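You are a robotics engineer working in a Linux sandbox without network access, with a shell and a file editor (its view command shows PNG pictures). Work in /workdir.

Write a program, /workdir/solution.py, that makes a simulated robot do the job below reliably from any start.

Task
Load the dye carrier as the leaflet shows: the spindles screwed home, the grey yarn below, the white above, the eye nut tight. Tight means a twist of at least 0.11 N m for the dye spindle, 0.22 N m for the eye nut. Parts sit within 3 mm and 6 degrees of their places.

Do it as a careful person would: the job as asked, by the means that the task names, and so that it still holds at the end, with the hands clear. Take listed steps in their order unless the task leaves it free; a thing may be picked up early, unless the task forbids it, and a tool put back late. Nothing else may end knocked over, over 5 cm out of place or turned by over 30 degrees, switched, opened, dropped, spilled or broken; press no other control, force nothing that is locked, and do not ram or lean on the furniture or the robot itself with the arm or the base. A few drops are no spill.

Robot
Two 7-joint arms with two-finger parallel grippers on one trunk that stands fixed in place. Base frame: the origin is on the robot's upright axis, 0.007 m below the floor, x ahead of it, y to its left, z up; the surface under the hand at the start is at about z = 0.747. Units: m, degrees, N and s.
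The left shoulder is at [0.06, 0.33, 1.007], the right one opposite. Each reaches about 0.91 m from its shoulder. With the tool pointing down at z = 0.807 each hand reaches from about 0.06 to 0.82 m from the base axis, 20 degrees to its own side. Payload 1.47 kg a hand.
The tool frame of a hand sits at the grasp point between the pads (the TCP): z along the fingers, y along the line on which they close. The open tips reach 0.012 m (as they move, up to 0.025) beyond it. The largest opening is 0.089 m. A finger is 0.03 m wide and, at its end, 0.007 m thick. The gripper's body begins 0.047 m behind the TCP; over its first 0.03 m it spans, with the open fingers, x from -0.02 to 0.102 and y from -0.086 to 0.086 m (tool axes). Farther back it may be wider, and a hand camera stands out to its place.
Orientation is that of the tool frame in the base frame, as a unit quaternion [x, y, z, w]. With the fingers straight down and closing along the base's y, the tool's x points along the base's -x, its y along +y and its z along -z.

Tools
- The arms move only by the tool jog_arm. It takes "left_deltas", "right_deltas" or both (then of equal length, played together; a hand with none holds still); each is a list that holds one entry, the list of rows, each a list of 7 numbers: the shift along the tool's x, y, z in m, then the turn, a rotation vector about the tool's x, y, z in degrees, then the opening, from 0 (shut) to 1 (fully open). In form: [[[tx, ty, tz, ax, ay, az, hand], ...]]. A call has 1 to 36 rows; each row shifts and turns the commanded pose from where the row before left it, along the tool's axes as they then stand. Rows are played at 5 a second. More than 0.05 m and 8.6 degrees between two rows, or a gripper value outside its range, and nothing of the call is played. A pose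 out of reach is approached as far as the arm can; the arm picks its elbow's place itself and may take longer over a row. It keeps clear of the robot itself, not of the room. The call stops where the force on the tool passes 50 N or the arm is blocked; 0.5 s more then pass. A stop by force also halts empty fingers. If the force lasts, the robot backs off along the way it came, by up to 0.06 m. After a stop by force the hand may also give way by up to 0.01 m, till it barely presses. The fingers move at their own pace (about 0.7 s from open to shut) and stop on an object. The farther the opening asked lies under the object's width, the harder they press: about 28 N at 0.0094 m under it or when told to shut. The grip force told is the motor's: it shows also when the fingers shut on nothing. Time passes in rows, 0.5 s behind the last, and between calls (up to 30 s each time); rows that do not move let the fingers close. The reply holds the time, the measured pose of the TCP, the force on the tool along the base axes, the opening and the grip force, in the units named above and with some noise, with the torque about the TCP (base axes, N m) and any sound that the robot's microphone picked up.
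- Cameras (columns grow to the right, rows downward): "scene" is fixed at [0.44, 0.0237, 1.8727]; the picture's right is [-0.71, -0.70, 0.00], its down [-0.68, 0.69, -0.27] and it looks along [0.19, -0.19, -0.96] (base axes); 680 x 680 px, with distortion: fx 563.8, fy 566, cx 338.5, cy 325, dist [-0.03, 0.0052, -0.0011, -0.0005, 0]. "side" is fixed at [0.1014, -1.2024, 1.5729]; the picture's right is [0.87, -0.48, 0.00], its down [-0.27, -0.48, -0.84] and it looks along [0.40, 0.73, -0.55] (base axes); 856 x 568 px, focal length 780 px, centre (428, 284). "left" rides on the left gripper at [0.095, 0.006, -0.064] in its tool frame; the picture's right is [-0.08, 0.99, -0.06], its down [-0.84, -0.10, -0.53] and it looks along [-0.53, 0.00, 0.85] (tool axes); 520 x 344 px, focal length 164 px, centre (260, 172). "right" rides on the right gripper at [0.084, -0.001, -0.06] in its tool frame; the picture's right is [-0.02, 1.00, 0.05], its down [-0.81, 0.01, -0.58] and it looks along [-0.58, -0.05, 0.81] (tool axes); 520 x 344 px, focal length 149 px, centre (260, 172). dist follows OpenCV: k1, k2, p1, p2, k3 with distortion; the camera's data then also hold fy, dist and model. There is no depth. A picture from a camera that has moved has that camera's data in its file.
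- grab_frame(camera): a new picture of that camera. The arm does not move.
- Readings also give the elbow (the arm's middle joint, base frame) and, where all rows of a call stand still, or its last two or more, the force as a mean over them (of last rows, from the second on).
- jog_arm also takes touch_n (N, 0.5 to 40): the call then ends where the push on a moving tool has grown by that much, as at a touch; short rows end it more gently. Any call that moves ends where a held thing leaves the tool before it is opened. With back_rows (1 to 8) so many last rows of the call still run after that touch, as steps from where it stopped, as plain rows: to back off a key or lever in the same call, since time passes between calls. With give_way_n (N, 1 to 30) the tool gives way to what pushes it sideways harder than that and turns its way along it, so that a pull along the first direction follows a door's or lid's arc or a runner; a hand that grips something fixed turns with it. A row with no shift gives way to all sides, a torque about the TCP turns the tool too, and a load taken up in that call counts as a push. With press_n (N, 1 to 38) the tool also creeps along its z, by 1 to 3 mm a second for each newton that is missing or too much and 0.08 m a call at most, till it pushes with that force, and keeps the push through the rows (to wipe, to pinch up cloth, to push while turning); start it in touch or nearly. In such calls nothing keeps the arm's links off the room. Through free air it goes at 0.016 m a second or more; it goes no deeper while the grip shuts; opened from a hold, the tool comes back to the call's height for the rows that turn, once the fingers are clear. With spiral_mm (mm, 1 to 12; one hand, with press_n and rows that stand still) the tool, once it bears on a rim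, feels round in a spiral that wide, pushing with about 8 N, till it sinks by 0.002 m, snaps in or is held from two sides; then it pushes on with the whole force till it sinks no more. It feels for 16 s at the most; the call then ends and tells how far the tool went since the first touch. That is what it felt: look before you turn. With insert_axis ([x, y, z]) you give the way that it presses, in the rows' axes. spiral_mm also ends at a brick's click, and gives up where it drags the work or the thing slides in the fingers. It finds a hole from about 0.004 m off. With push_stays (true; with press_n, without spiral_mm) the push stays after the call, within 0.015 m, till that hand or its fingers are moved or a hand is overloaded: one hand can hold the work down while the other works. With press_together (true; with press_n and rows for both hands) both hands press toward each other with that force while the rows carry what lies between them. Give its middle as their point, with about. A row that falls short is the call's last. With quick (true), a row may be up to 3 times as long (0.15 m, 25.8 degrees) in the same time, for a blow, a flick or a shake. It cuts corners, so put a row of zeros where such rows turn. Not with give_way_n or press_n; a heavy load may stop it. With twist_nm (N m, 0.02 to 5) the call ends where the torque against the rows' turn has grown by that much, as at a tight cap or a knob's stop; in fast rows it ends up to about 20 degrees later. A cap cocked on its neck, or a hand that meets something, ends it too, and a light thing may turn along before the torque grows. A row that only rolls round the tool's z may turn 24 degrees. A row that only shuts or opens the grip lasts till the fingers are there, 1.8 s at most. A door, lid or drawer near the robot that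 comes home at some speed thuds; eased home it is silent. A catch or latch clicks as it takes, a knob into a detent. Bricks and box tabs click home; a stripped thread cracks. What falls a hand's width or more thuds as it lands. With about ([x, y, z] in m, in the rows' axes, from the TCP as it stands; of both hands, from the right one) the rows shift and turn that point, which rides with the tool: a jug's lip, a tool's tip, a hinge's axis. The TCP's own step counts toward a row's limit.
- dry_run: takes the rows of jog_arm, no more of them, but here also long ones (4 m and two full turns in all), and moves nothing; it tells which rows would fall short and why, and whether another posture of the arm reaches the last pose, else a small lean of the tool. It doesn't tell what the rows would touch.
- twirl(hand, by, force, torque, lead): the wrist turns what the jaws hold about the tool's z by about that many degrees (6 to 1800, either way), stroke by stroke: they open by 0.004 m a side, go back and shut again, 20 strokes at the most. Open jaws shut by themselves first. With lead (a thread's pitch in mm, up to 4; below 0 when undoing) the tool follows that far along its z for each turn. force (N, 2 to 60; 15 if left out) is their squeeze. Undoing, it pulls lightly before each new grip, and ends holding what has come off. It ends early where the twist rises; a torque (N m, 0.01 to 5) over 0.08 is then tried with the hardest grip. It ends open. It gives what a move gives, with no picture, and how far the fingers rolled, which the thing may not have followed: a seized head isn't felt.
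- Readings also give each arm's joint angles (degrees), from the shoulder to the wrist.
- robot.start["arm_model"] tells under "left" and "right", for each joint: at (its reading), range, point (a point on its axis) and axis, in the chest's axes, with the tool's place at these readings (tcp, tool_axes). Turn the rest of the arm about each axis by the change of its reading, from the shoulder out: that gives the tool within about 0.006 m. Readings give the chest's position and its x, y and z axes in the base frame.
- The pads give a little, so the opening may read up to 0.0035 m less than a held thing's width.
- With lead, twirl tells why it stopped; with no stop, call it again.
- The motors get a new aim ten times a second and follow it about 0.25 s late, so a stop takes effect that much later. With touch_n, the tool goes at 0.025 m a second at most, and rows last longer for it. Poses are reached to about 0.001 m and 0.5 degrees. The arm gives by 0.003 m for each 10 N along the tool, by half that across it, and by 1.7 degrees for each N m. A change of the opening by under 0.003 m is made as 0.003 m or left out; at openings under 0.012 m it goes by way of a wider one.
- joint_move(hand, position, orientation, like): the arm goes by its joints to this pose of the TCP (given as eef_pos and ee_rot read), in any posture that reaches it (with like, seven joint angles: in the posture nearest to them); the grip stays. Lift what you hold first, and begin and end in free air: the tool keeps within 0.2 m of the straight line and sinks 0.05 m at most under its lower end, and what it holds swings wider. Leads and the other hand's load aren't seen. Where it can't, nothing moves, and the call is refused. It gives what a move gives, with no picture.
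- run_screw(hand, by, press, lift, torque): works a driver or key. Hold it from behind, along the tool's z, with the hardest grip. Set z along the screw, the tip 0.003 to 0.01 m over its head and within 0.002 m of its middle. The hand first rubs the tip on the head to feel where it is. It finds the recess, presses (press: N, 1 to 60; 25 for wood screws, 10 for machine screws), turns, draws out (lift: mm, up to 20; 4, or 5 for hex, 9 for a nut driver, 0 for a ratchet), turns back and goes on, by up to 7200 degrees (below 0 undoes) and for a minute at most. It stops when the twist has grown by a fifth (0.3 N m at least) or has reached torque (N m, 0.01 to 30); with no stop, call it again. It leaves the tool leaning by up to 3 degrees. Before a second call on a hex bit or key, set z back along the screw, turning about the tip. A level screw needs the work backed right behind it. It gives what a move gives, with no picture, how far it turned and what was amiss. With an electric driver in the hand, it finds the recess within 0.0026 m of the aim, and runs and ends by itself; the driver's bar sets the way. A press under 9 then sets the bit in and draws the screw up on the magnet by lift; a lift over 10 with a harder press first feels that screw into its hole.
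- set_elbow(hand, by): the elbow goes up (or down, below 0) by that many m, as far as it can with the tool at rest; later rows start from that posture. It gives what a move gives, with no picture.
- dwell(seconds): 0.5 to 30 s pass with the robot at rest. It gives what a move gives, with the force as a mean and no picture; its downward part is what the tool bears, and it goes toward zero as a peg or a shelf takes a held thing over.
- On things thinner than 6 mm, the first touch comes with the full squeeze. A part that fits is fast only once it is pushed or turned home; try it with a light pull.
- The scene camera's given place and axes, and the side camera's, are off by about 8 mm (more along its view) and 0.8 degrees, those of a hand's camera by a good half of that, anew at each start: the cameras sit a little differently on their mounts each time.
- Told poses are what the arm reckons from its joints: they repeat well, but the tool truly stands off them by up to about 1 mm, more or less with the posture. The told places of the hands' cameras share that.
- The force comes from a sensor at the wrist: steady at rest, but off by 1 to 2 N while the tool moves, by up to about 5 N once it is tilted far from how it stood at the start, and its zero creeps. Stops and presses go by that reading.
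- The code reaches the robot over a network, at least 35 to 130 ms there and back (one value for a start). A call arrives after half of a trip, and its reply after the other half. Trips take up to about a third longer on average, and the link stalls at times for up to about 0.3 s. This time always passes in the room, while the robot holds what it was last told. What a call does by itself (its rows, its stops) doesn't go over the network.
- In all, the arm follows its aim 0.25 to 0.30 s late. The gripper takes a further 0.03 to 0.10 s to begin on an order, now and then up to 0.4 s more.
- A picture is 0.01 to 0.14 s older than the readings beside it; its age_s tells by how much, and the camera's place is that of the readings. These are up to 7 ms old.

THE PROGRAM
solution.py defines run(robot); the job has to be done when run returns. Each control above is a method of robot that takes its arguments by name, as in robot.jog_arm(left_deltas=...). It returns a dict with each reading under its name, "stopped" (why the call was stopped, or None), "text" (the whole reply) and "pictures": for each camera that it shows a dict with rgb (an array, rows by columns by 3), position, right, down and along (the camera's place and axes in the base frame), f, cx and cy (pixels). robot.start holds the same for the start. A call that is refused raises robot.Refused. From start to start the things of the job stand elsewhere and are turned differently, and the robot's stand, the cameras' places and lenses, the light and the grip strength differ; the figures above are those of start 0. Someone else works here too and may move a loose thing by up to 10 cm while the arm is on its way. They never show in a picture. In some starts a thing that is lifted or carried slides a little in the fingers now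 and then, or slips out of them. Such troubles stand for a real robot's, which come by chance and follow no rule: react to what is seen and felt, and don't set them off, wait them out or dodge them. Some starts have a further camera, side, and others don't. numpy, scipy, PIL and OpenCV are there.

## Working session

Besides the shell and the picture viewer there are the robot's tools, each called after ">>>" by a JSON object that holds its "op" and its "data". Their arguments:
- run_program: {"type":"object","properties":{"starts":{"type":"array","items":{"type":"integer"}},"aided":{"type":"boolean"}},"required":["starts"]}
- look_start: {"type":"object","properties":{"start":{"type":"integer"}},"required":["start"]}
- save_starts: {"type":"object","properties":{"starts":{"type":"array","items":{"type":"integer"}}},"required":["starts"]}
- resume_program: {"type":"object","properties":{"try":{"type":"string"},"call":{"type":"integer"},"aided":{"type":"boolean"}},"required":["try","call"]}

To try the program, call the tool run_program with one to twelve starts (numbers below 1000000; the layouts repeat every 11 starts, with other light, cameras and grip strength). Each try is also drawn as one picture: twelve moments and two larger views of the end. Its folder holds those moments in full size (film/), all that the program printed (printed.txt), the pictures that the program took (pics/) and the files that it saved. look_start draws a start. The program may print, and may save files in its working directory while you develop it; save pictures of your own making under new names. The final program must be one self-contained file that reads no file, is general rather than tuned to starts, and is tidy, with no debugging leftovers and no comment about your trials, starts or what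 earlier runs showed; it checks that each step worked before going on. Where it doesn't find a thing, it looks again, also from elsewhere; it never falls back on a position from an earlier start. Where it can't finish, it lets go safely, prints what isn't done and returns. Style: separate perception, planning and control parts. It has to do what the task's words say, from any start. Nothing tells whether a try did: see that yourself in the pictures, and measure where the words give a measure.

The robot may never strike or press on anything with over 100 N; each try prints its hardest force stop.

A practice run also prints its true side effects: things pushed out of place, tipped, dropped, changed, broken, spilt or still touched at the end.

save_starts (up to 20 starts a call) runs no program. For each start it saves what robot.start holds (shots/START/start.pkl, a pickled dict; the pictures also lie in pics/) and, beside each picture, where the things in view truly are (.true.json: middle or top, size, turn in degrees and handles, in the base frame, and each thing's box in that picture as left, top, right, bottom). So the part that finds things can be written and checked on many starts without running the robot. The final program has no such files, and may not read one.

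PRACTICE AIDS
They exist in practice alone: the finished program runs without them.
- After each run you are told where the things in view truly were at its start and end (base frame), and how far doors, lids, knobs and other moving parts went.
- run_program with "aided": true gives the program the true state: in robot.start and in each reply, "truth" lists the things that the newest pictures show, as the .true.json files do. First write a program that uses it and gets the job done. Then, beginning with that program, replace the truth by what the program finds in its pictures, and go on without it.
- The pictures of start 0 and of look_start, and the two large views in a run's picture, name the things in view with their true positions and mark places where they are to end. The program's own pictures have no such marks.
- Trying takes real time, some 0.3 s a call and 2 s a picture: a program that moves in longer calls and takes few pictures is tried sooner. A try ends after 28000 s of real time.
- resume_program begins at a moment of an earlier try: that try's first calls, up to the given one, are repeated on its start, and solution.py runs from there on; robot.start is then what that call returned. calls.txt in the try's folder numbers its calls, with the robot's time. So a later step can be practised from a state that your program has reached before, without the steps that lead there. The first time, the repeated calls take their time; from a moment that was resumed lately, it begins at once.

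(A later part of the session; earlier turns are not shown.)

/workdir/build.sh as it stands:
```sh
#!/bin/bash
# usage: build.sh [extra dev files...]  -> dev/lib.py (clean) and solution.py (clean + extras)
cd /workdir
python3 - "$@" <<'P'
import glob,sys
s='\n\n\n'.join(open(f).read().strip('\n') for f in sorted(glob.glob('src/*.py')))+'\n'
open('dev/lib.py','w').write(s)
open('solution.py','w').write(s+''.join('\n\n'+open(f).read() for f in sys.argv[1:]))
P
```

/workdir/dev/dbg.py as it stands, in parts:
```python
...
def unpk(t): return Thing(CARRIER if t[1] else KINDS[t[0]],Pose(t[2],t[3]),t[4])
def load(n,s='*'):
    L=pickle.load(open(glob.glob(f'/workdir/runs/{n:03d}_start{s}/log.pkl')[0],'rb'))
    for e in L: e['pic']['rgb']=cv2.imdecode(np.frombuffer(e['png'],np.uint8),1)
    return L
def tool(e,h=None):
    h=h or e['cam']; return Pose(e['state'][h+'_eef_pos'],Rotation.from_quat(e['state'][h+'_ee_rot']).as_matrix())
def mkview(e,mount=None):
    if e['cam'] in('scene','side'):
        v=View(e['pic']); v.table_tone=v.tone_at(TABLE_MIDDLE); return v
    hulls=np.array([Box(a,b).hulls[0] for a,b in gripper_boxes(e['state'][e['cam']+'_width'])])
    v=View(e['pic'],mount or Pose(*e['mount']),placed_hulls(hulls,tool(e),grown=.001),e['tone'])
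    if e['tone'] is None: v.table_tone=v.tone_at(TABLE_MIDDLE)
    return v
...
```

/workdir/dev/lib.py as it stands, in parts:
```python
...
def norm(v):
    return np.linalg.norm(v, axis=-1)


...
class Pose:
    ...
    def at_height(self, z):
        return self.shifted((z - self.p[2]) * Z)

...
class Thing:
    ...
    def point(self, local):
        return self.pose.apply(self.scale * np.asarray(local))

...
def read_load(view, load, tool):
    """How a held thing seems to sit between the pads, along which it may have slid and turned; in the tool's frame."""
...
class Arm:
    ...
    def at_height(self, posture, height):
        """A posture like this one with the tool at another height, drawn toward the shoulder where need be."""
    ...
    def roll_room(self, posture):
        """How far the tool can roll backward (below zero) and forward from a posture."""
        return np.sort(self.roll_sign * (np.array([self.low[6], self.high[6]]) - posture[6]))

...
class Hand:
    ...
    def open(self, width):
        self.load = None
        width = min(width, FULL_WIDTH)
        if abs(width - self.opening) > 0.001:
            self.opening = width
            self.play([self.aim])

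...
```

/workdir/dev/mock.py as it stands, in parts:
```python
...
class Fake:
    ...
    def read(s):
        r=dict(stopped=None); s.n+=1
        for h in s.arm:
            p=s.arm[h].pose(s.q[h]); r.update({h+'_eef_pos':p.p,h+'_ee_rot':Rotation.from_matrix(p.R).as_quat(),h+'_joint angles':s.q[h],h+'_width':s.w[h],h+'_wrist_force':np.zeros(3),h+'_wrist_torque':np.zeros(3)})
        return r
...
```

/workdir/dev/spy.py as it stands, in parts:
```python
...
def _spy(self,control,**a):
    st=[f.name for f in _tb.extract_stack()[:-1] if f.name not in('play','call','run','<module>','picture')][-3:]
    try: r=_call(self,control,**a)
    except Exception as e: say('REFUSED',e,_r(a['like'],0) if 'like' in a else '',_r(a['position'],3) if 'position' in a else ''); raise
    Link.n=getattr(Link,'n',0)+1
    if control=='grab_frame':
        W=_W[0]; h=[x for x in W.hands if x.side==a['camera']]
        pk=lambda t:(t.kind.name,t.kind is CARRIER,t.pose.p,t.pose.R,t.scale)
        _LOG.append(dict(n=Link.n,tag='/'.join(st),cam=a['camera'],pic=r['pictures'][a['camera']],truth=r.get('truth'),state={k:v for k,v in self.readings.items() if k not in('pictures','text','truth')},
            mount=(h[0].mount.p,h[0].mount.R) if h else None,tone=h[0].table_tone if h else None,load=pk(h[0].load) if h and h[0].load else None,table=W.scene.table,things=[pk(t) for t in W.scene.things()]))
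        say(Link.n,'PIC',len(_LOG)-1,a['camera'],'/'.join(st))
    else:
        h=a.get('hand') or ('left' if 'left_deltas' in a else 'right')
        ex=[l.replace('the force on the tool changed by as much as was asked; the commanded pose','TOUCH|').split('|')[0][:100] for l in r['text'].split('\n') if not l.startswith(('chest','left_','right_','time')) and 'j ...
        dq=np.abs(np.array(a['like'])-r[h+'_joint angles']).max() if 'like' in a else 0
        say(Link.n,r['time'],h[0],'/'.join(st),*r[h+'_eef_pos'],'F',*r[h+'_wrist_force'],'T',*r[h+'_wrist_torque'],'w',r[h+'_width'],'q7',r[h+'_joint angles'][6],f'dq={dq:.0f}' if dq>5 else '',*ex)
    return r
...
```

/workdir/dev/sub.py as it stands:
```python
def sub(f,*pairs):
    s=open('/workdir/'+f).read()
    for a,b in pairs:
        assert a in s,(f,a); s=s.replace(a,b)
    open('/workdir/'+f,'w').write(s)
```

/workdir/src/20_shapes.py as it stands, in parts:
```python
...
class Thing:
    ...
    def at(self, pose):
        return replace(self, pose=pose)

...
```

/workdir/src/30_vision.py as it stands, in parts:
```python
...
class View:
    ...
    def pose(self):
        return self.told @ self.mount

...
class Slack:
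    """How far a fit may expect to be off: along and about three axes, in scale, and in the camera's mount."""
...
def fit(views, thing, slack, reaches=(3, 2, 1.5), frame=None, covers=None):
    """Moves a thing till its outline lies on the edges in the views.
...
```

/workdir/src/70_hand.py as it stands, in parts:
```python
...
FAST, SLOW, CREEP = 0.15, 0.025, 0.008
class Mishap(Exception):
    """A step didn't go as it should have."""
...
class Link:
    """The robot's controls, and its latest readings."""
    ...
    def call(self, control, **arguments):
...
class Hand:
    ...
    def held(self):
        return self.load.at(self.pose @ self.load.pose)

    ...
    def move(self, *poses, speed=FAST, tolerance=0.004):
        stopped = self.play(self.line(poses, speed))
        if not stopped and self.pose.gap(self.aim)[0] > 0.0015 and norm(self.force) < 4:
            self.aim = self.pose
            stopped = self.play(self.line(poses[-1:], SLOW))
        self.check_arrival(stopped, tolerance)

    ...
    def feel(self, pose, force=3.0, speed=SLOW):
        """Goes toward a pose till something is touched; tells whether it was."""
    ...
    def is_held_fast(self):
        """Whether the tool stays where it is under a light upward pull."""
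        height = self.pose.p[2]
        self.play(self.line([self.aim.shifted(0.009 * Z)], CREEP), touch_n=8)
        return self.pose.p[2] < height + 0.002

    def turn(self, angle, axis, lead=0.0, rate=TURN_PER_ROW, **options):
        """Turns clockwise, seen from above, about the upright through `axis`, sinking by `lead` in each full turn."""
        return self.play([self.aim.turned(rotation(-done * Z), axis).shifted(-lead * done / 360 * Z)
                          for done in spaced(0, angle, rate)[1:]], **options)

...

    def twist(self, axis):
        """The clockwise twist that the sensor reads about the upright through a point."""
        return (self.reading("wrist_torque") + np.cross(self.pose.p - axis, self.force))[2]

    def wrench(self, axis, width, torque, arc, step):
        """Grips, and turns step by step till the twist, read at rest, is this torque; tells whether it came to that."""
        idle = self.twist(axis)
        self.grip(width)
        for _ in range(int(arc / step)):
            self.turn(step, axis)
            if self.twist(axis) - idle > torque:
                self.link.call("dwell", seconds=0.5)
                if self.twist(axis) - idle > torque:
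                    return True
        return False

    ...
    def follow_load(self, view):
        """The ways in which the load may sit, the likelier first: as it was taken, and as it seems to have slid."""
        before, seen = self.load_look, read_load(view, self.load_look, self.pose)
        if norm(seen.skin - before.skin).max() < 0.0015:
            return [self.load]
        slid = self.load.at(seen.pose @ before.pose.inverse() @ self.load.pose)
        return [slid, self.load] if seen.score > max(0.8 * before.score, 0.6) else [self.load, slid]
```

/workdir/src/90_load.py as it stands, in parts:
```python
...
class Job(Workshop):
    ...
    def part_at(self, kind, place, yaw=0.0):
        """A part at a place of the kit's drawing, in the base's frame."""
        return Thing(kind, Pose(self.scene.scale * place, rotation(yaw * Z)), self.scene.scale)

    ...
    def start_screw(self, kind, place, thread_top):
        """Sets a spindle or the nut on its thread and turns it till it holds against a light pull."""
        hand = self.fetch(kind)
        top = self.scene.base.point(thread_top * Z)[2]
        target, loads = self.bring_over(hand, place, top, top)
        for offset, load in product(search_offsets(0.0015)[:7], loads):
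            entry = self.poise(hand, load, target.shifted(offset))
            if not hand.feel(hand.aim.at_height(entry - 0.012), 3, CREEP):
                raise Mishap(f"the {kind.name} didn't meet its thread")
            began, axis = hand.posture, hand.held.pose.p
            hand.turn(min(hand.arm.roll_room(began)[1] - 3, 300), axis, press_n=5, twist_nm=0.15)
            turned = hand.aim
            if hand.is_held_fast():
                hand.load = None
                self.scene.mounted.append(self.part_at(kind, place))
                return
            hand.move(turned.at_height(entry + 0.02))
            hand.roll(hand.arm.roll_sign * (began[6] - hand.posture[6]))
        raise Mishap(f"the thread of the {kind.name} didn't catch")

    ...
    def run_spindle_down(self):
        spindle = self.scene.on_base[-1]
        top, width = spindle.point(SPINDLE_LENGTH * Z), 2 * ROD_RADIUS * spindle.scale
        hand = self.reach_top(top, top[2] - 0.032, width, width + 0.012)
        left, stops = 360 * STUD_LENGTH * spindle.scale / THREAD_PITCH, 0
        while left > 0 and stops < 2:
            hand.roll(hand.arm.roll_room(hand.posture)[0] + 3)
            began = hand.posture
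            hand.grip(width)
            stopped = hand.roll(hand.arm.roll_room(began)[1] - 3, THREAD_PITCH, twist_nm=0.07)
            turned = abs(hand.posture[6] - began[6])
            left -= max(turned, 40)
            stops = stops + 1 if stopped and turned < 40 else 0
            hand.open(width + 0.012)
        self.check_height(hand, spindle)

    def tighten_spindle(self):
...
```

```bash
cd /workdir && cat src/30_vision.py
```

```text
# ======================================================================================================================
# Perception: pictures
# ======================================================================================================================

DIRECTIONS = 12
EDGE_CONTRAST = 0.04


class View:
    """One picture with its camera.

    `mount` corrects the camera's told pose, in the camera's own axes.  `blinds` are the hulls of what is known to
    be in the way.  Colours are judged against the table's, `table_tone`.
    """

    def __init__(self, picture, mount=Pose(), blinds=None, table_tone=None):
        u, _, vt = np.linalg.svd(np.column_stack([picture[key] for key in ("right", "down", "along")]))
        self.told = Pose(picture["position"], u @ vt)
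        self.mount = mount
        self.focus = np.array([picture["f"], picture.get("fy", picture["f"])], float)
        self.centre = np.array([picture["cx"], picture["cy"]]) - 0.5
        self.distortion = np.array(picture.get("dist", np.zeros(5)), float)
        self.tone = np.log(cv2.GaussianBlur(np.asarray(picture["rgb"], np.float32), (0, 0), 0.7) + 8)
        self.size = np.array(self.tone.shape[1::-1])
        self.blinds = np.zeros((0, FACETS + 2, 4)) if blinds is None else blinds
        self.table_tone = table_tone

    @property
    def pose(self):
        return self.told @ self.mount

    def bend(self, xy):
        k1, k2, p1, p2, k3 = self.distortion
        x, y = xy[..., 0], xy[..., 1]
        r2 = x * x + y * y
        gain = 1 + r2 * (k1 + r2 * (k2 + r2 * k3))
        return np.stack([x * gain + 2 * p1 * x * y + p2 * (r2 + 2 * x * x),
                         y * gain + 2 * p2 * x * y + p1 * (r2 + 2 * y * y)], -1)

    def project(self, points, mount=None):
        seen = (self.told @ (mount or self.mount)).local(points)
        return self.bend(seen[..., :2] / np.maximum(seen[..., 2:], 1e-3)) * self.focus + self.centre

    def on_plane(self, pixels, z):
        """Where the rays of these pixels meet the level plane at height z."""
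        target = xy = (np.asarray(pixels, float) - self.centre) / self.focus
        for _ in range(4):
            xy = xy + target - self.bend(xy)
        pose = self.pose
        rays = np.concatenate([xy, np.ones_like(xy[..., :1])], -1) @ pose.R.T
        return pose.p + rays * (z - pose.p[2]) / np.minimum(rays[..., 2:], -1e-3)

    def frames(self, pixels, border=3):
        return np.all((pixels >= border) & (pixels < self.size - 1 - border), axis=-1)

    def shows(self, points):
        """Which points are in the picture and behind no blind."""
        return self.frames(self.project(points)) & ~hidden(points, self.pose.p, self.blinds)

    def pixels_per_metre(self, point):
        return self.focus[0] / max(self.pose.local(point)[2], 0.02)

    def tone_at(self, points):
        """The median colour at these points."""
        columns, rows = np.rint(self.project(points[self.shows(points)])).astype(int).T
        return np.median(self.tone[rows, columns], axis=0)

    @cached_property
    def colours(self):
        """For each colour of the kit, how well each pixel matches it, from 0 to 1."""
        r, g, b = np.moveaxis(self.tone - self.table_tone, 2, 0)
        light, red, blue = (r + g + b) / 3, r - g, b - (r + g) / 2
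        neutral, core = ramp(blue - 0.7 * red, 0.04, 0.1), ramp(blue, 0.5, 0.7)
        around = cv2.medianBlur(np.clip(100 * light + 160, 0, 255).astype(np.uint8), 61) / 100 - 1.6
        glint = ramp(np.abs(light - around), 0.2, 0.4) * ramp(blue, -0.3, -0.2)
        return {
            "table": ramp(np.hypot(red, blue), 0.12, 0.08) * ramp(light, -0.9, -0.7),
            "core": core,
            "orange": ramp(red, 0.24, 0.34) * ramp(blue, -0.2, -0.35),
            "yellow": ramp(red, 0.36, 0.28) * ramp(blue, -0.22, -0.38),
            "black": ramp(light, -0.55, -0.85) * (1 - core),
            "white": np.maximum(neutral * ramp(light, -0.25, 0.05), core),
            "grey": np.maximum(neutral * ramp(light, 0.1, -0.1), core),
            "steel": neutral * (1 - core),
            "polished": np.maximum(neutral, glint) * (1 - core),
            "skylit": np.maximum(neutral, 0.35 * glint) * (1 - core),
            "wood": (1 - neutral) * ramp(blue, -0.45, -0.35) * ramp(light, -0.45, -0.2),
            "print": ramp(cv2.blur(self.edges.max(0), (51, 51)), 0.1, 0.55),
            "hole": ramp(cv2.morphologyEx(light, cv2.MORPH_BLACKHAT, disc(6)), 0.25, 0.45),
        }

    @cached_property
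    def relief(self):
        """Lightness and two colour differences, in which edges are sought."""
        r, g, b = np.moveaxis(np.exp(self.tone) / 140, 2, 0)
        return np.dstack([(r + g + b) / 3, r - g, 1.5 * (b - (r + g) / 2)])

    @cached_property
    def edges(self):
        """For each direction, how clearly an edge faces that way at or beside each pixel."""
        gx, gy = (cv2.Sobel(self.relief, -1, *order, scale=1 / 8) for order in ((1, 0), (0, 1)))
        xx, xy, yy = (cv2.GaussianBlur((a * b).sum(2), (0, 0), 0.7) for a, b in ((gx, gx), (gx, gy), (gy, gy)))
        strength = np.sqrt(np.hypot(xx - yy, 2 * xy))
        strength = strength ** 2 / (strength ** 2 + (EDGE_CONTRAST / 2) ** 2)
        facing = np.arctan2(2 * xy, xx - yy) / 2
        maps = [strength * ramp(np.abs(np.cos(facing - np.pi * k / DIRECTIONS)), 0.85, 0.97) for k in range(DIRECTIONS)]
        return np.array([(m + cv2.dilate(m, np.ones((3, 3), np.uint8))) / 2 for m in maps])

    def outline(self, thing, covers=None):
        """The visible outline of a thing: points in its own frame, their pixels, and the normals in the picture."""
        eye = self.pose.p
        local, tangents = thing.kind.shape.outline(thing.pose.local(eye) / thing.scale)
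        points = thing.point(local)
        pixels = self.project(points)
        along = self.project(points + 0.0005 * tangents @ thing.pose.R.T) - pixels
        hulls = [thing.hulls(-0.0003), self.blinds] + ([] if covers is None else [covers])
        keep = self.frames(pixels) & ~hidden(points, eye, np.concatenate(hulls))
        return local[keep], pixels[keep], unit(along[keep])[:, ::-1] * (1, -1)

    def silhouette(self, thing, grown=0):
        """The mask of the pixels that a thing covers, grown by so many pixels."""
        mask = np.zeros(self.tone.shape[:2], np.uint8)
        for solid in thing.kind.shape.solids:
            pixels = np.clip(self.project(thing.point(solid.skin)), -2000, 2000)
            cv2.fillConvexPoly(mask, cv2.convexHull(np.rint(pixels).astype(np.int32)), 1)
        return cv2.dilate(mask, disc(grown)) > 0

    def nearest_edges(self, pixels, normals, reach):
        """How far along each normal the likeliest edge lies, and how clear it is."""
        steps = np.arange(-reach - 1, reach + 1.01, 0.5)
        line = pixels[:, None] + steps[:, None] * normals[:, None]
        aside = normals[:, None, ::-1] * (1, -1)
        profile = np.mean([cv2.remap(self.relief, (line + k * aside).astype(np.float32), None, cv2.INTER_CUBIC,
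                                     borderMode=cv2.BORDER_REPLICATE) for k in (-0.8, 0, 0.8)], axis=0)
        slope = norm(profile[:, 2:] - profile[:, :-2])
        before, here, after, steps = slope[:, :-2], slope[:, 1:-1], slope[:, 2:], steps[2:-2]
        merit = np.sqrt(here) * ((here >= before) & (here > after)) * np.exp(-0.7 * (steps / reach) ** 2)
        best = np.arange(len(pixels)), merit.argmax(1)
        before, here, after = before[best], here[best], after[best]
        between = np.clip((before - after) / np.minimum(before - 2 * here + after, -1e-9), -1, 1) / 4
        return steps[best[1]] + between, ramp(here, EDGE_CONTRAST / 4, EDGE_CONTRAST) * (merit[best] > 0)


def disc(radius):
    return cv2.getStructuringElement(cv2.MORPH_ELLIPSE, (2 * int(radius) + 1,) * 2)


def window_means(maps, layers, pixels, reach):
    """The mean of the maps at these pixels, for each shift of the pixels within `reach`."""
    first = np.rint(pixels).astype(int) - reach
    corner, span = first.min(0), 2 * reach + 1
    columns, rows = (np.arange(a, b) for a, b in zip(corner, first.max(0) + span))
    patch = maps[:, np.clip(rows, 0, maps.shape[1] - 1)[:, None], np.clip(columns, 0, maps.shape[2] - 1)]
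    total = np.zeros(span[::-1], np.float32)
    for layer, (column, row) in zip(layers, first - corner):
        total += patch[layer, row:row + span[1], column:column + span[0]]
    return total / len(first)


def match(view, thing, paint, reach, covers=None):
    """Slides a thing's picture by up to `reach` pixels each way; gives it where its edges and `paint` fit best."""
    reach = np.broadcast_to(reach, 2)
    _, pixels, normals = view.outline(thing, covers)
    skin = thing.skin
    skin = (thing.middle + 0.9 * (skin - thing.middle))[::len(skin) // 100 + 1]
    skin = skin[view.shows(skin)]
    if len(pixels) < 15 or len(skin) < 15:
        return replace(thing, score=0.0)
    some = slice(None, None, len(pixels) // 200 + 1)
    layers = np.rint(np.arctan2(normals[some, 1], normals[some, 0]) * DIRECTIONS / np.pi).astype(int) % DIRECTIONS
    edge = window_means(view.edges, layers, pixels[some], reach)
    colour = window_means(paint[None], np.zeros(len(skin), int), view.project(skin), reach)
    score = edge * np.sqrt(colour)
    row, column = np.unravel_index(score.argmax(), score.shape)
    middle = view.on_plane(view.project(thing.middle) - reach + (column, row), thing.middle[2])
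    return replace(thing, pose=thing.pose.shifted(middle - thing.middle), score=float(score[row, column]))


def core_share(view, thing):
    """How much of the middle of a standing package's upper face has the blue of its core."""
    face = thing.middle + thing.height / 2 * Z + 0.008 * rim(0.008, EDGE_STEP)
    columns, rows = np.clip(np.rint(view.project(face)).astype(int), 0, view.size - 1).T
    return float(view.colours["core"][rows, columns].mean())


def match_any(view, guesses, paint, reach, covers=None):
    """Of several guesses at how one thing lies, the one that matches well and leaves little paint around it.

    Wood is judged by its match alone, since the table around it may have the same paint.
    """
    def merit(thing):
        if thing.kind.colour == "wood":
            return thing.score
        around = view.silhouette(thing, 6) & ~view.silhouette(thing, 2)
        return thing.score * (1.2 - paint[around].sum() / max(around.sum(), 1))

    found = [match(view, thing, paint, reach, covers) for thing in guesses]
    for thing in found:
        if thing.kind.shape is PACKAGE:
            thing.score *= ramp(core_share(view, thing), 0, 0.3) if thing.stands else 0.7
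    return max(sorted(found, key=lambda thing: thing.score)[-12:], key=merit)


def match_near(view, guesses, distance, covers=None):
    """Seeks a thing within this distance of where it is guessed to be.

    A spindle is told from its own shadow by its upper side, which mirrors the light from above.
    """
    kind, reach = guesses[0].kind, int(min(distance * view.pixels_per_metre(guesses[0].middle), 70)) + 1
    return match_any(view, guesses, view.colours["skylit" if kind is SPINDLE else kind.colour], reach, covers)


@dataclass(frozen=True)
class Slack:
    """How far a fit may expect to be off: along and about three axes, in scale, and in the camera's mount."""
    shift: tuple = (0.01, 0.01, 0)
    turn: tuple = (0, 0, 0)
    scale: float = 0.0
    mount: tuple = (0, 0, 0, 0, 0, 0)

    @property
    def spread(self):
        return np.array([*self.shift, *self.turn, self.scale, *self.mount])


def fit(views, thing, slack, reaches=(3, 2, 1.5), frame=None, covers=None):
    """Moves a thing till its outline lies on the edges in the views.

    The slack is along the axes of `frame`.  Where it frees the camera's mount, the views get the mount found.
    The thing's score becomes the share of its visible outline that lies on an edge.
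    """
    spread, frame = slack.spread, np.eye(3) if frame is None else frame
    free = np.flatnonzero(spread)

    def state(x):
        full = np.zeros(len(spread))
        full[free] = x * spread[free]
        pose = thing.pose.turned(rotation(frame @ full[3:6]), thing.middle).shifted(frame @ full[:3])
        return replace(thing, pose=pose, scale=thing.scale * (1 + full[6])), Pose(full[7:10], rotation(full[10:]))

    def misses(x):
        moved, change = state(x)
        return np.concatenate([((view.project(moved.point(local), mount @ change) - edge) * normals).sum(1)
                               for view, mount, local, edge, normals in pairs])

    x, mounts = np.zeros(len(free)), [view.mount for view in views]
    for reach in reaches:
        pairs, clarity = [], []
        for view, mount in zip(views, mounts):
            local, pixels, normals = view.outline(state(x)[0], covers)
            if len(local):
                offsets, clear = view.nearest_edges(pixels, normals, reach)
                pairs.append((view, mount, local, pixels + offsets[:, None] * normals, normals))
                clarity.append(clear)
        if sum(map(len, clarity)) < 12:
            return replace(thing, score=0.0)
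        clarity, miss = np.concatenate(clarity), misses(x)
        slopes = np.column_stack([(misses(x + 0.01 * way) - miss) / 0.01 for way in np.eye(len(x))])
        step = np.zeros(len(x))
        for _ in range(6):
            weighted = slopes.T * clarity / (1 + ((miss + slopes @ step) / (0.35 * reach)) ** 2)
            step = np.linalg.solve(weighted @ slopes + np.eye(len(x)), -weighted @ miss - x)
        x = x + step
        for view, mount in zip(views, mounts):
            view.mount = mount @ state(x)[1]
    return replace(state(x)[0], score=float(np.mean(clarity * (np.abs(misses(x)) < 1))))
```

```bash
cd /workdir && cat > dev/t_follow.py <<'E'
exec(open('/workdir/dev/dbg.py').read())
import re
k=int(sys.argv[1]); cnt=0
for d in sorted(glob.glob('/workdir/runs/'+sys.argv[2]+'_*'))[k::2]:
    n,s=re.findall(r'(\d+)_start(\d+)',d)[0]; last=None
    for i,e in enumerate(load(int(n),s)):
        if 'note_load' in e['tag']: last=e
        elif 'bring_over' in e['tag'] and e['load'] and last and last['load'][0]==e['load'][0] and e['load'][0] in sys.argv[3].split(','):
            l=unpk(last['load']); b=read_load(mkview(last),l,tool(last)); v=mkview(e); T=tool(e); a=read_load(v,b,T); cnt+=1
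            if norm(a.skin-b.skin).max()<.0015: continue
            un=fit([v],b.at(T@b.pose),Slack((.0003,0,.0003)),(1.5,1.5),T.R)
            def tr(e):
                m=l.at(tool(e)@l.pose).middle
                return min([t['centre']-m for t in e['truth'] or [] if l.kind.name.split()[-1] in t['name']],key=norm,default=np.ones(3))@tool(e).R
            t=tr(e)-tr(last); t=np.round(t*1000,1) if norm(tr(last))<.03 else ''
            print(n,s,i,l.kind.name[-7:],f'before {b.score:.2f} seen {a.score:.2f} unmoved {un.score:.2f} d',np.round((a.middle-b.middle)*1000,1),'foot',np.round((a.pose.p-b.pose.p)*1000,1),'true',t)
print(cnt)
E
(python3 dev/t_follow.py 0 '02[5678]' "dye spindle,eye nut,washer" > /tmp/f0.txt &) ; python3 dev/t_follow.py 1 '02[5678]' "dye spindle,eye nut,washer"; sleep 15; cat /tmp/f0.txt; grep -n "^[A-Z]* = Kind" src/20_shapes.py
```

```text
026 14 18 spindle before 0.93 seen 0.89 unmoved 0.88 d [-1.8 -0.   1.2] foot [-0.9 -0.   1.2] true 
026 14 25 spindle before 0.92 seen 0.89 unmoved 0.82 d [-2.4  0.   3. ] foot [-0.7  0.   2.9] true 
026 14 102 eye nut before 0.86 seen 0.81 unmoved 0.80 d [ 0.9 -0.  -1.1] foot [ 0.8 -0.  -1.1] true 
027 11 25 spindle before 0.90 seen 0.89 unmoved 0.88 d [-1.3 -0.   0.7] foot [-0.  -0.   0.7] true [-0.4  0.6 -0.4]
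027 11 95 eye nut before 0.78 seen 0.88 unmoved 0.88 d [ 1.1  0.  -1. ] foot [ 0.8  0.  -1. ] true 
027 17 29 spindle before 0.91 seen 0.91 unmoved 0.85 d [-1.   0.   2.9] foot [-0.1  0.   2.9] true 
027 19 29 spindle before 0.89 seen 0.88 unmoved 0.85 d [-1.3  0.   0.9] foot [-0.5  0.   0.9] true 
027 21 18 spindle before 0.80 seen 0.75 unmoved 0.75 d [-1.2 -0.   0.8] foot [-0.6  0.   0.8] true 
027 21 24 spindle before 0.77 seen 0.85 unmoved 0.84 d [-1.8 -0.   2.1] foot [ 0.1 -0.   2.1] true [-1.  -0.3  0.6]
027 21 30 spindle before 0.76 seen 0.87 unmoved 0.83 d [-0.3 -0.   0.9] foot [ 1.  -0.   0.9] true 
028 22 16 spindle before 0.93 seen 0.90 unmoved 0.91 d [-0.9  0.   1.2] foot [0.2 0.  1.2] true 
028 22 23 spindle before 0.95 seen 0.89 unmoved 0.89 d [-0.7 -0.   1.1] foot [0.2 0.  1. ] true [ 1.  -0.5  0.1]
028 22 29 spindle before 0.91 seen 0.91 unmoved 0.91 d [-1.4 -0.   1.5] foot [0.5 0.  1.4] true 
028 22 93 eye nut before 0.71 seen 0.64 unmoved 0.61 d [-0.4  0.   1. ] foot [-1.2  0.   0.9] true 
028 24 16 spindle before 0.88 seen 0.87 unmoved 0.86 d [ 0.8  0.  -0.3] foot [ 0.   0.  -0.3] true 
028 26 15 spindle before 0.82 seen 0.82 unmoved 0.83 d [-1.5 -0.   1.6] foot [-0.7  0.   1.6] true 
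028 26 91 eye nut before 0.79 seen 0.70 unmoved 0.67 d [ 1.3  0.  -1.9] foot [ 1.1  0.  -1.9] true 
028 28 22 spindle before 0.84 seen 0.92 unmoved 0.84 d [-1.4  0.   0.1] foot [1.4 0.  0.1] true [-0.3 -0.   0.1]
028 28 27 spindle before 0.90 seen 0.95 unmoved 0.88 d [-1.8  0.   0.7] foot [-1.   0.   0.7] true 
028 30 23 spindle before 0.91 seen 0.87 unmoved 0.86 d [-2.4 -0.   2.2] foot [-0.1  0.   2.1] true 
028 32 19 spindle before 0.92 seen 0.88 unmoved 0.89 d [ 1.2 -0.  -1.2] foot [-0.3  0.  -1.2] true [ 0.3  0.5 -0.2]
40
026 12 23 spindle before 0.83 seen 0.90 unmoved 0.79 d [-1.3 -0.   0.6] foot [ 1.1 -0.   0.5] true 
026 12 28 spindle before 0.86 seen 0.81 unmoved 0.80 d [-2.2  0.   2.2] foot [-1.4  0.   2.2] true [-0.7 -1.1  0.5]
026 19 30 spindle before 0.85 seen 0.85 unmoved 0.84 d [-1.5  0.   3.1] foot [0.6 0.  3.1] true [ 0.5 -0.1  1.5]
027 13 22 spindle before 0.83 seen 0.84 unmoved 0.83 d [-1.9 -0.   1.3] foot [-1.  -0.   1.3] true 
027 13 97 eye nut before 0.74 seen 0.86 unmoved 0.74 d [ 1.3 -0.  -1.4] foot [ 0.4 -0.  -1.5] true 
027 16 22 spindle before 0.81 seen 0.88 unmoved 0.87 d [-1.1 -0.   0.8] foot [-0.3  0.   0.8] true 
027 16 93 eye nut before 0.74 seen 0.78 unmoved 0.71 d [-1.4  0.   2.3] foot [-0.8  0.   2.3] true 
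027 18 23 spindle before 0.89 seen 0.90 unmoved 0.90 d [-0.8  0.   0.6] foot [-0.2  0.   0.5] true 
027 20 31 spindle before 0.91 seen 0.80 unmoved 0.78 d [-0.8 -0.   0.9] foot [-0.3 -0.   0.9] true 
028 19 28 spindle before 0.88 seen 0.90 unmoved 0.90 d [-1.4  0.   0.8] foot [-0.4  0.   0.8] true 
028 19 34 spindle before 0.91 seen 0.91 unmoved 0.88 d [-0.8 -0.   1.2] foot [0.9 0.  1.1] true [ 1.8 -0.7 -0.5]
028 23 20 spindle before 0.87 seen 0.93 unmoved 0.90 d [-1.8  0.   3. ] foot [0.  0.  2.9] true 
028 23 26 spindle before 0.89 seen 0.85 unmoved 0.86 d [-1.   0.   1.2] foot [-0.4  0.   1.2] true 
028 23 33 spindle before 0.89 seen 0.87 unmoved 0.83 d [-1.7  0.   1.5] foot [-0.6  0.   1.5] true 
028 23 38 spindle before 0.84 seen 0.85 unmoved 0.85 d [ 2.9  0.  -2.5] foot [ 0.4  0.  -2.4] true [-0.7 -0.2  0.6]
028 25 16 spindle before 0.91 seen 0.84 unmoved 0.84 d [-1.3  0.   1.4] foot [-0.1  0.   1.4] true 
028 25 21 spindle before 0.92 seen 0.79 unmoved 0.77 d [-0.5  0.   0.8] foot [0.4 0.  0.8] true 
028 25 26 spindle before 0.93 seen 0.82 unmoved 0.83 d [-0.7 -0.   0.8] foot [-0.1  0.   0.8] true [ 0.6 -0.1  0.4]
028 25 94 eye nut before 0.68 seen 0.76 unmoved 0.71 d [-1.2 -0.   1.1] foot [-0.9  0.   1.1] true 
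028 27 22 spindle before 0.90 seen 0.90 unmoved 0.89 d [-1.3  0.   1.2] foot [-0.8  0.   1.2] true 
028 27 96 eye nut before 0.85 seen 0.73 unmoved 0.74 d [ 0.8 -0.  -1. ] foot [ 0.5  0.  -1. ] true 
028 31 18 spindle before 0.93 seen 0.89 unmoved 0.88 d [-1.4 -0.   1. ] foot [-0.6 -0.   1. ] true [-0.4 -0.9 -0.8]
028 31 34 spindle before 0.91 seen 0.89 unmoved 0.89 d [-1.1  0.   1. ] foot [-0.2  0.   1. ] true 
46
186:BASE = Kind("carrier base", 1, "steel",
191:SPINDLE = Kind("dye spindle", 3, "polished", Shape(*spindle_solids((0, 0, 0))), ((94, range(0, 360, 3)),))
195:GREY = Kind("grey package", 3, "grey", PACKAGE, PACKAGE_RESTS)
196:SPACER = Kind("package spacer", 3, "orange", Shape(Drum(0.024, 0, 0.009, circles=(0.0088,))))
197:WHITE = Kind("white package", 3, "white", PACKAGE, PACKAGE_RESTS)
198:CONE = Kind("sealing cone", 3, "black", Shape(Drum(0.022, 0, 0.007), Drum(0.022, 0.007, 0.013, 0.013, (0.0088,))))
199:STAR = Kind("star plate", 1, "steel",
205:WASHER = Kind("thick washer", 1, "yellow", Shape(Drum(0.015, 0, 0.008, circles=(0.006,))))
206:NUT = Kind("eye nut", 1, "polished",
209:RACK = Kind("rack", 1, "wood",
213:BLOCK = Kind("block", 1, "wood", Shape(Drum(0.0385, 0, BLOCK_TOP)))
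214:LEAFLET = Kind("leaflet", 1, "print", Shape(Box((-0.225, -0.001, 0), (0.225, 0.001, 0.32), step=0.01)),
```

```bash
cd /workdir && grep -n "STUD_LENGTH\|SPINDLE_FOOT\|BOSS_TOP\|COLLAR_TOP\|THREAD_PITCH" src/20_shapes.py | head; cat > dev/entry.py <<'E'
import glob,sys,re
for d in sorted(glob.glob(f'/workdir/runs/{sys.argv[1]}_*')):
    L=[l.split() for l in open(d+'/trace.txt')]; out=[]
    for a,b in zip(L,L[1:]):
        if len(b)>6 and b[3].endswith('start_screw/feel') and 'poise' in a[3]:
            out.append(f'{(float(b[6])-float(a[6])+.009)*1000:.1f}'+('' if 'TOUCH' in ' '.join(b) else '!'))
    print(d[-2:],*out)
E
python3 dev/entry.py 028; grep -n -B8 -A3 "didn't meet" runs/028_start23/trace.txt | cut -c1-220
```

```text
166:SEAT_CIRCLE, BOSS_RADIUS, BOSS_TOP = 0.062, 0.015, 0.026
168:STUD_RADIUS, STUD_LENGTH = 0.005, 0.010
169:COLLAR_RADIUS, COLLAR_TOP = 0.016, 0.022
175:SPINDLE_FOOT = BOSS_TOP - STUD_LENGTH
176:THREAD_PITCH = 0.0015
180:    return (Drum(STUD_RADIUS, 0, STUD_LENGTH, at=at), Drum(COLLAR_RADIUS, STUD_LENGTH, COLLAR_TOP, at=at),
181:            Drum(ROD_RADIUS, COLLAR_TOP, 0.146, at=at), Drum(ROD_RADIUS, 0.146, SPINDLE_LENGTH, 0.0055, at=at))
189:                  *(Drum(BOSS_RADIUS, PLATE_TOP, BOSS_TOP, circles=(0.0065,), at=seat) for seat in SEATS)),
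193:                                    *(solid for seat in SEATS for solid in spindle_solids(seat + SPINDLE_FOOT * Z))))
19 -1.3 -1.5 -1.6 1.6
22 -0.3 1.3 0.1 1.7 -0.1 1.1 -0.3 0.2 -0.8 -0.9 -1.2 -4.3
23 -12.0! -0.7 -1.4 2.0 -5.1
24 2.9 1.5
25 -1.1 -2.0 -2.4 1.0
26 -2.4 -0.8 -0.7 3.5
27 -0.9 -2.5 -0.4 2.6
28 -2.7 -1.3 -0.3 1.6
29 1.0 -0.1 0.9 1.3
30 -11.9! 0.7 0.5 -0.0 -0.4 -1.0 -2.8 -1.3 -2.8
31 -1.0 -1.1 -2.3 -4.5
32 0.5 -1.5 -2.7 2.2
139-122 244.8 l travel/swing/joint_move 0.5837 0.0443 0.9723 F 0.0 -0.2 -0.4 T 0.03 0.01 0.02 w 0.0151 q7 167.0 
140-123 245.7 l travel/swing/joint_move 0.5836 0.0443 0.933 F 0.1 0.1 -0.4 T -0.01 0.03 0.01 w 0.0151 q7 166.9 
141-124 PIC 20 left start_screw/bring_over/look
142-   LOAD dye spindle d [-1.8, 0.0, 3.0] rot 1.5 sc=0.93 TRUE [226.1, 336.8, 114.4]
143-   BASE True carrier base m=[0.5245, 0.0452, 0.8323] yaw=-1.1 z=[0.0, 0.0, 1.0] s=0.9424 sc=0.95 moved [-0.8, 0.1, 0.0]
144-125 247.4 l start_screw/poise/move 0.5799 0.0465 0.9177 F 0.2 0.0 -0.1 T 0.01 0.03 0.02 w 0.0151 q7 166.9 
145-126 248.2 l poise/settle/move 0.5801 0.0463 0.9094 F 0.0 -0.1 -0.3 T 0.02 0.01 0.01 w 0.0151 q7 166.9 
146-127 251.5 l persist/start_screw/feel 0.5803 0.0466 0.8884 F 0.2 0.4 -0.1 T -0.05 0.06 0.01 w 0.0151 q7 166.8 
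147:MISHAP the dye spindle didn't meet its thread
148-CHECKPOINT 127 mishap
149-128 259.3 l persist/withdraw/let_go 0.5795 0.0469 1.066 F -0.3 -0.1 -1.8 T 0.03 -0.02 0.02 w 0.0151 q7 166.9 
150-129 260.3 l persist/withdraw/let_go 0.5799 0.0471 1.0759 F 0.0 -0.1 -1.6 T 0.03 0.02 0.01 w 0.0151 q7 166.9 
```

```bash
cd /workdir && rm -rf /tmp/src_028b && cp -r src /tmp/src_028b && python3 - <<'E'
import sys; sys.path.insert(0,'dev')
from sub import sub
sub('src/90_load.py',
("""            if not hand.feel(hand.aim.at_height(entry - 0.012), 3, CREEP):
                raise Mishap(f"the {kind.name} didn't meet its thread")
            began, axis = hand.posture, hand.held.pose.p
            hand.turn(min(hand.arm.roll_room(began)[1] - 3, 300), axis, press_n=5, twist_nm=0.15)
            turned = hand.aim
            if hand.is_held_fast():
                hand.load = None
                self.scene.mounted.append(self.part_at(kind, place))
                return
            hand.move(turned.at_height(entry + 0.02))
""","""            began = hand.posture
            if hand.feel(hand.aim.at_height(entry - 0.012), 3, CREEP):
                hand.turn(min(hand.arm.roll_room(began)[1] - 3, 300), hand.held.pose.p, press_n=5, twist_nm=0.15)
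                if hand.is_held_fast():
                    hand.load = None
                    self.scene.mounted.append(self.part_at(kind, place))
                    return
            hand.move(hand.aim.at_height(entry + 0.02))
"""),
("stops = stops + 1 if stopped and turned < 40 else 0","stops = stops + 1 if stopped and turned < 14 else 0"),
("""        for _ in range(6):
            tight = hand.wrench""","""        for _ in range(12):
            tight = hand.wrench"""))
sub('src/70_hand.py',
("""        return [slid, self.load] if seen.score > max(0.8 * before.score, 0.6) else [self.load, slid]
""","""        unmoved = fit([view], before.at(self.pose @ before.pose), Slack((0.0003, 0, 0.0003)), (1.5, 1.5), self.pose.R)
        return [slid, self.load] if seen.score > max(unmoved.score + 0.13, 0.6) else [self.load, slid]
"""),
("""    def twist(self, axis):
        \"\"\"The clockwise twist that the sensor reads about the upright through a point.\"\"\"
""","""    def twist(self, axis, rest=0.0):
        \"\"\"The clockwise twist that the sensor reads about the upright through a point, after a rest if asked.\"\"\"
        if rest:
            self.link.call("dwell", seconds=rest)
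"""),
("""        idle = self.twist(axis)
""","""        idle = self.twist(axis, 1.0)
"""),
("""            if self.twist(axis) - idle > torque:
                self.link.call("dwell", seconds=0.5)
                if self.twist(axis) - idle > torque:
                    return True
""","""            if self.twist(axis) - idle > torque and self.twist(axis, 1.0) - idle > torque:
                return True
"""))
sub('dev/spy.py',("h=a.get('hand') or ('left' if 'left_deltas' in a else 'right')","h=Link.h=a.get('hand') or ('left' if 'left_deltas' in a else 'right' if 'right_deltas' in a else getattr(Link,'h','right'))"))
E
grep -l -i "crack" runs/*/trace.txt | head; grep -h -o -i "sound[^|]*\|heard[^|]*\|microphone[^|]*" runs/02[78]*/trace.txt | sort | uniq -c | sort -rn | head; grep -h "dwell\|wrench " runs/028_start28/trace.txt | head -20 | cut -c1-200; cat dev/twists.py
```

```text
      1 heard: thud stopped (left hand): the held thing left the tool; the commanded pose is now the measured one
198 404.2 r persist/tighten_spindle/wrench 0.0927 -0.7052 1.0586 F 0.2 -0.6 0.1 T 0.09 0.03 -0.01 w 0.0 q7 0.9 
282 563.2 r persist/tighten_spindle/wrench 0.0931 -0.7055 1.0578 F 0.4 -0.6 0.3 T 0.1 0.05 -0.01 w 0.0 q7 0.8 
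284 565.0 r persist/tighten_spindle/wrench 0.0931 -0.7055 1.0578 F 0.5 -0.5 0.3 T 0.09 0.06 -0.01 w 0.0 q7 0.8 
658 1038.4 r persist/tighten_spindle/wrench 0.0923 -0.7049 1.0582 F 0.5 -0.4 0.3 T 0.08 0.07 -0.02 w 0.0 q7 0.7 
1132 1768.5 r persist/tighten_nut/wrench 0.0925 -0.7049 1.0584 F 0.1 -0.3 0.6 T 0.06 0.01 -0.02 w 0.0507 q7 0.6 
1134 1770.4 r persist/tighten_nut/wrench 0.0925 -0.7049 1.0584 F 0.1 -0.4 0.5 T 0.08 0.01 -0.02 w 0.0507 q7 0.6 
1136 1772.3 r persist/tighten_nut/wrench 0.0925 -0.7049 1.0584 F 0.2 -0.3 0.4 T 0.07 0.03 -0.02 w 0.0507 q7 0.6 
1138 1774.2 r persist/tighten_nut/wrench 0.0925 -0.7049 1.0584 F 0.1 -0.3 0.4 T 0.06 0.01 -0.02 w 0.0507 q7 0.6 
1140 1776.0 r persist/tighten_nut/wrench 0.0925 -0.7049 1.0584 F 0.0 -0.4 0.4 T 0.07 0.0 -0.02 w 0.0507 q7 0.6 
1142 1777.9 r persist/tighten_nut/wrench 0.0925 -0.7049 1.0584 F 0.1 -0.4 0.5 T 0.08 0.01 -0.02 w 0.0507 q7 0.6 
import glob,re,sys,numpy as np
fin=[]
for f in sorted(glob.glob(f'/workdir/runs/{sys.argv[1]}_*/trace.txt')):
    out=[]; cur=None; prev=None; axis=None; q=None; last=[]
    for l in open(f):
        m=re.match(r'\s+TOUCH (\[.*\]) rise (\S+)',l)
        if m: axis=np.array(eval(m[1]))
        if l.startswith('CHECKPOINT') and 'step' in l:
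            if cur: out.append(' '.join(cur[:1]+cur[1:][-6:]))
            if last: fin.append(last[-2:]); last=[]
            cur=None; step=l
        w=l.split()
        if len(w)<18 or w[7]!='F': continue
        p,F,T=(np.array(w[a:a+3],float) for a in(4,8,12))
        if w[3].endswith('run_spindle_down/roll') and float(w[16])<.02: last.append(round(abs(float(w[18])-q)))
        q=float(w[18])
        tw=(T+np.cross(p-axis,F))[2] if axis is not None and 'spindle' in step else T[2]
        if 'wrench/grip' in w[3]: cur=[f'i{prev*100:.0f}']
        elif 'wrench' in w[3] and cur: cur.append(('' if 'turn' in w[3] else 'd')+f'{tw*100:.0f}')
        prev=tw
    print(f.split('/')[-2][9:],' | '.join(out))
print(fin)
```

```bash
cd /workdir && ./build.sh && (python3 dev/t_follow.py 0 '02[5678]' "grey package,white package,package spacer,sealing cone,star plate,thick washer" > /tmp/f0.txt &) ; python3 dev/t_follow.py 1 '02[5678]' "grey package,white package,package spacer,sealing cone,star plate,thick washer" | awk '{ if (NF<3 || $(NF>0)) print }' > /tmp/f1.txt; sleep 20; cat /tmp/f0.txt /tmp/f1.txt | wc -l; cat /tmp/f0.txt /tmp/f1.txt | sed 's/foot.*true/true/' | head -70
```

```text
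81
026 12 50  spacer before 0.92 seen 0.75 unmoved 0.77 d [-0.9 -0.   1.3] true [ 0.4  0.6 -0.9]
026 12 54  spacer before 0.83 seen 0.85 unmoved 0.80 d [-1.5 -0.   0.6] true [-0.1 -0.9  0.4]
026 12 71 package before 0.86 seen 0.83 unmoved 0.32 d [1.1 0.  2.7] true [ 1.1 -0.3  2.1]
026 12 79 ng cone before 0.78 seen 0.81 unmoved 0.45 d [-0.7 -0.  -4. ] true [-0.5 -0.2 -5.2]
026 12 84 ng cone before 0.76 seen 0.70 unmoved 0.70 d [-2.  -0.   1.8] true [-0.6 -0.5 -0.5]
026 12 89 r plate before 0.99 seen 0.66 unmoved 0.53 d [-0.1 -0.   1.5] true [0.5 0.  0.7]
027 13 78 ng cone before 0.71 seen 0.73 unmoved 0.72 d [-1.1 -0.   1.5] true [-0.  -0.   0.2]
027 13 91  washer before 0.96 seen 0.89 unmoved 0.95 d [-1.6 -0.   0.9] true [ 0.3 -0.4  0.6]
027 16 39 package before 0.74 seen 0.62 unmoved 0.55 d [-1.4  0.   0.1] true [ 0.2  0.6 -0. ]
027 16 43  spacer before 0.77 seen 0.78 unmoved 0.75 d [-1.6  0.   1.4] true [0.1 0.6 0. ]
027 16 57 package before 0.73 seen 0.67 unmoved 0.68 d [-1.  -0.   0.9] true [0.6 0.7 0.5]
027 16 66 package before 0.78 seen 0.47 unmoved 0.42 d [-1.1 -0.  -0.3] true [-1.   1.9 -0.7]
027 16 74 ng cone before 0.63 seen 0.69 unmoved 0.61 d [-0.6  0.   0.7] true [ 1.2 -0.4 -0.1]
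027 18 49  spacer before 0.76 seen 0.81 unmoved 0.78 d [-1.4  0.   0.7] true [-0.2  0.1 -0.2]
027 18 53  spacer before 0.83 seen 0.78 unmoved 0.64 d [-0.2 -0.  -0.8] true [-1.2  0.   0.1]
027 18 59  spacer before 0.88 seen 0.90 unmoved 0.81 d [-1.5 -0.   1.1] true [-0.2 -0.6 -0.1]
027 18 87 r plate before 0.94 seen 0.92 unmoved 0.89 d [ 0.1 -0.  -0.5] true [ 1.  -0.4  0.1]
027 20 54  spacer before 0.79 seen 0.84 unmoved 0.75 d [-1.   0.   1.4] true [-0.4  1.   0.3]
027 20 59  spacer before 0.76 seen 0.76 unmoved 0.64 d [-0.3  0.  -0.7] true [-0.3 -1.1 -0.2]
027 20 67 package before 0.73 seen 0.82 unmoved 0.76 d [ 0.6  0.  -1.4] true [-0.5 -0.7 -0.8]
027 20 75 ng cone before 0.77 seen 0.69 unmoved 0.70 d [-1.4  0.   1. ] true [0.1 1.1 0.4]
027 20 84 ng cone before 0.73 seen 0.72 unmoved 0.74 d [-1.5  0.   1.7] true [0.1 0.3 0.7]
027 20 88 r plate before 0.76 seen 0.83 unmoved 0.86 d [ 0.4  0.  -0.4] true [-0.1  0.6  0.3]
027 20 93  washer before 0.84 seen 1.00 unmoved 0.83 d [-2.4 -0.   1.5] true [-0.3  0.6 -0.5]
028 19 54  spacer before 0.85 seen 0.90 unmoved 0.89 d [-0.8  0.   1.3] true [ 0.5 -1.   0.1]
028 19 78 ng cone before 0.78 seen 0.72 unmoved 0.73 d [-1.5  0.   1.6] true [-0.7  0.5  0.2]
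028 19 87 r plate before 0.94 seen 0.95 unmoved 0.92 d [ 0.2 -0.  -0.8] true [ 1.1 -0.6 -0.2]
028 23 42 package before 0.77 seen 0.77 unmoved 0.75 d [ 0.7  0.  -1.3] true [0.2 0.8 0.3]
028 23 59  spacer before 0.75 seen 0.68 unmoved 0.54 d [-2.7 -0.   1.4] true [-1.   1.6 -0.6]
028 23 65  spacer before 0.76 seen 0.80 unmoved 0.74 d [-1.5  0.   1.6] true [-0.3  0.3  0.2]
028 23 104  washer before 0.84 seen 1.00 unmoved 1.00 d [-1.3  0.   1.5] true [0.6 0.6 0.7]
028 25 45  spacer before 0.76 seen 0.77 unmoved 0.70 d [-1.9  0.   0.6] true [-0.1  0.  -0.5]
028 25 49  spacer before 0.73 seen 0.87 unmoved 0.79 d [-1.1 -0.   1. ] true [0.1 0.1 0.7]
028 25 54  spacer before 0.72 seen 0.77 unmoved 0.73 d [-0.7  0.   1.3] true [-0.5 -0.1  1.3]
028 25 81 ng cone before 0.82 seen 0.75 unmoved 0.72 d [-0.7  0.   1.2] true [ 1.  -0.3  0.6]
028 25 89  washer before 0.87 seen 0.95 unmoved 0.95 d [-1.   0.   1.1] true [ 0.8 -0.2  0. ]
028 27 56  spacer before 0.80 seen 0.53 unmoved 0.51 d [-4.3 -0.   3.6] true [-0.7  1.  -0. ]
028 27 64 package before 0.75 seen 0.82 unmoved 0.76 d [ 1.2 -0.  -1.5] true [ 0.2  0.5 -0.7]
028 29 33 package before 0.76 seen 0.82 unmoved 0.38 d [-0.1 -0.   6.7] true [-0.1 -0.7  6.6]
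028 29 51  spacer before 0.88 seen 0.79 unmoved 0.76 d [ 0.2  0.  -0.7] true [ 0.9 -0.7 -0.1]
028 29 73 ng cone before 0.77 seen 0.71 unmoved 0.72 d [-1.4  0.   1.1] true [-0.5  0.4  0.6]
028 29 85 r plate before 0.90 seen 0.94 unmoved 0.90 d [-0.1  0.  -0.5] true [-0.5  0.8 -0.1]
028 31 52  spacer before 0.87 seen 0.82 unmoved 0.83 d [-1.   0.   0.9] true [-0.9  0.4  0.6]
028 31 60  spacer before 0.91 seen 0.87 unmoved 0.88 d [-0.9 -0.   1.1] true [0.  0.1 0. ]
028 31 68 package before 0.84 seen 0.85 unmoved 0.57 d [ 0.1 -0.   2.5] true [ 0.1 -0.2  2.3]
028 31 89 r plate before 0.92 seen 0.91 unmoved 0.36 d [0.1 0.  2.8] true [-0.4  0.5  3.7]
155
026 14 52  spacer before 0.81 seen 0.80 unmoved 0.76 d [-0.8 -0.   1.2] true [ 0.9 -0.7  0.7]
026 14 84 ng cone before 0.77 seen 0.76 unmoved 0.78 d [-1.7 -0.   1.6] true [-0.1 -0.2  1. ]
026 14 88 ng cone before 0.80 seen 0.67 unmoved 0.75 d [ 4.7 -0.  -2.1] true [0.5 0.3 0.3]
026 14 93 r plate before 0.76 seen 0.85 unmoved 0.81 d [ 1.6  0.  -1.6] true [0.3 0.2 0.7]
027 11 51  spacer before 0.92 seen 0.85 unmoved 0.82 d [-1.2 -0.   1. ] true [0.3 0.3 0.2]
027 11 63 package before 0.80 seen 0.81 unmoved 0.75 d [-0.9  0.   1.3] true [ 0.3 -0.1  1.1]
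027 11 76 ng cone before 0.81 seen 0.75 unmoved 0.76 d [ 1.  -0.  -0.8] true [ 1.6 -0.3 -0.3]
027 11 86 r plate before 0.95 seen 0.85 unmoved 0.78 d [ 0.3 -0.  -0.6] true [ 0.8 -0.3 -0.8]
027 17 60  spacer before 0.79 seen 0.80 unmoved 0.77 d [-1.3  0.   0.9] true [-0.8 -0.6  0.4]
027 17 64 package before 0.80 seen 0.79 unmoved 0.76 d [-1.6  0.   1. ] true [-0.7  0.4  0.3]
027 17 68 package before 0.78 seen 0.82 unmoved 0.75 d [-1.5  0.   0.4] true [-0.  -0.2 -0.7]
027 17 80 ng cone before 0.78 seen 0.75 unmoved 0.78 d [-0.7 -0.   1.1] true [ 0.5  0.3 -0.1]
027 21 34 package before 0.76 seen 0.69 unmoved 0.70 d [ 0.5 -0.  -1. ] true [-0.5 -1.5 -0.4]
027 21 47  spacer before 0.87 seen 0.81 unmoved 0.73 d [-1.5  0.   1. ] true [ 0.2  0.2 -0.2]
027 21 51  spacer before 0.86 seen 0.86 unmoved 0.89 d [-0.7 -0.   1.2] true [0.6 0.9 0.2]
027 21 72 ng cone before 0.53 seen 0.59 unmoved 0.43 d [-10.8  -0.    7.1] true [-1.4 -1.5  0.8]
028 22 49  spacer before 0.82 seen 0.81 unmoved 0.73 d [-1.5  0.   1. ] true [ 0.4 -0.3 -0.6]
028 22 74 ng cone before 0.72 seen 0.75 unmoved 0.67 d [-1.7  0.   1.8] true [-0.4  0.7 -0.1]
028 22 88  washer before 0.81 seen 0.93 unmoved 0.95 d [-1.1  0.   0.9] true [-0.3  0.2  0.9]
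028 26 41  spacer before 0.93 seen 0.85 unmoved 0.87 d [-1.1  0.   1.2] true [-0.3  0.3  0.1]
028 26 45  spacer before 0.84 seen 0.84 unmoved 0.79 d [-1.4  0.   1. ] true [-0.  -0.9 -0.3]
028 26 75 ng cone before 0.79 seen 0.71 unmoved 0.75 d [ 0.9  0.  -2.1] true [-1.   1.1  0.4]
028 28 41 package before 0.75 seen 0.65 unmoved 0.56 d [-1.3  0.   1.9] true [0.  0.9 0.8]
```

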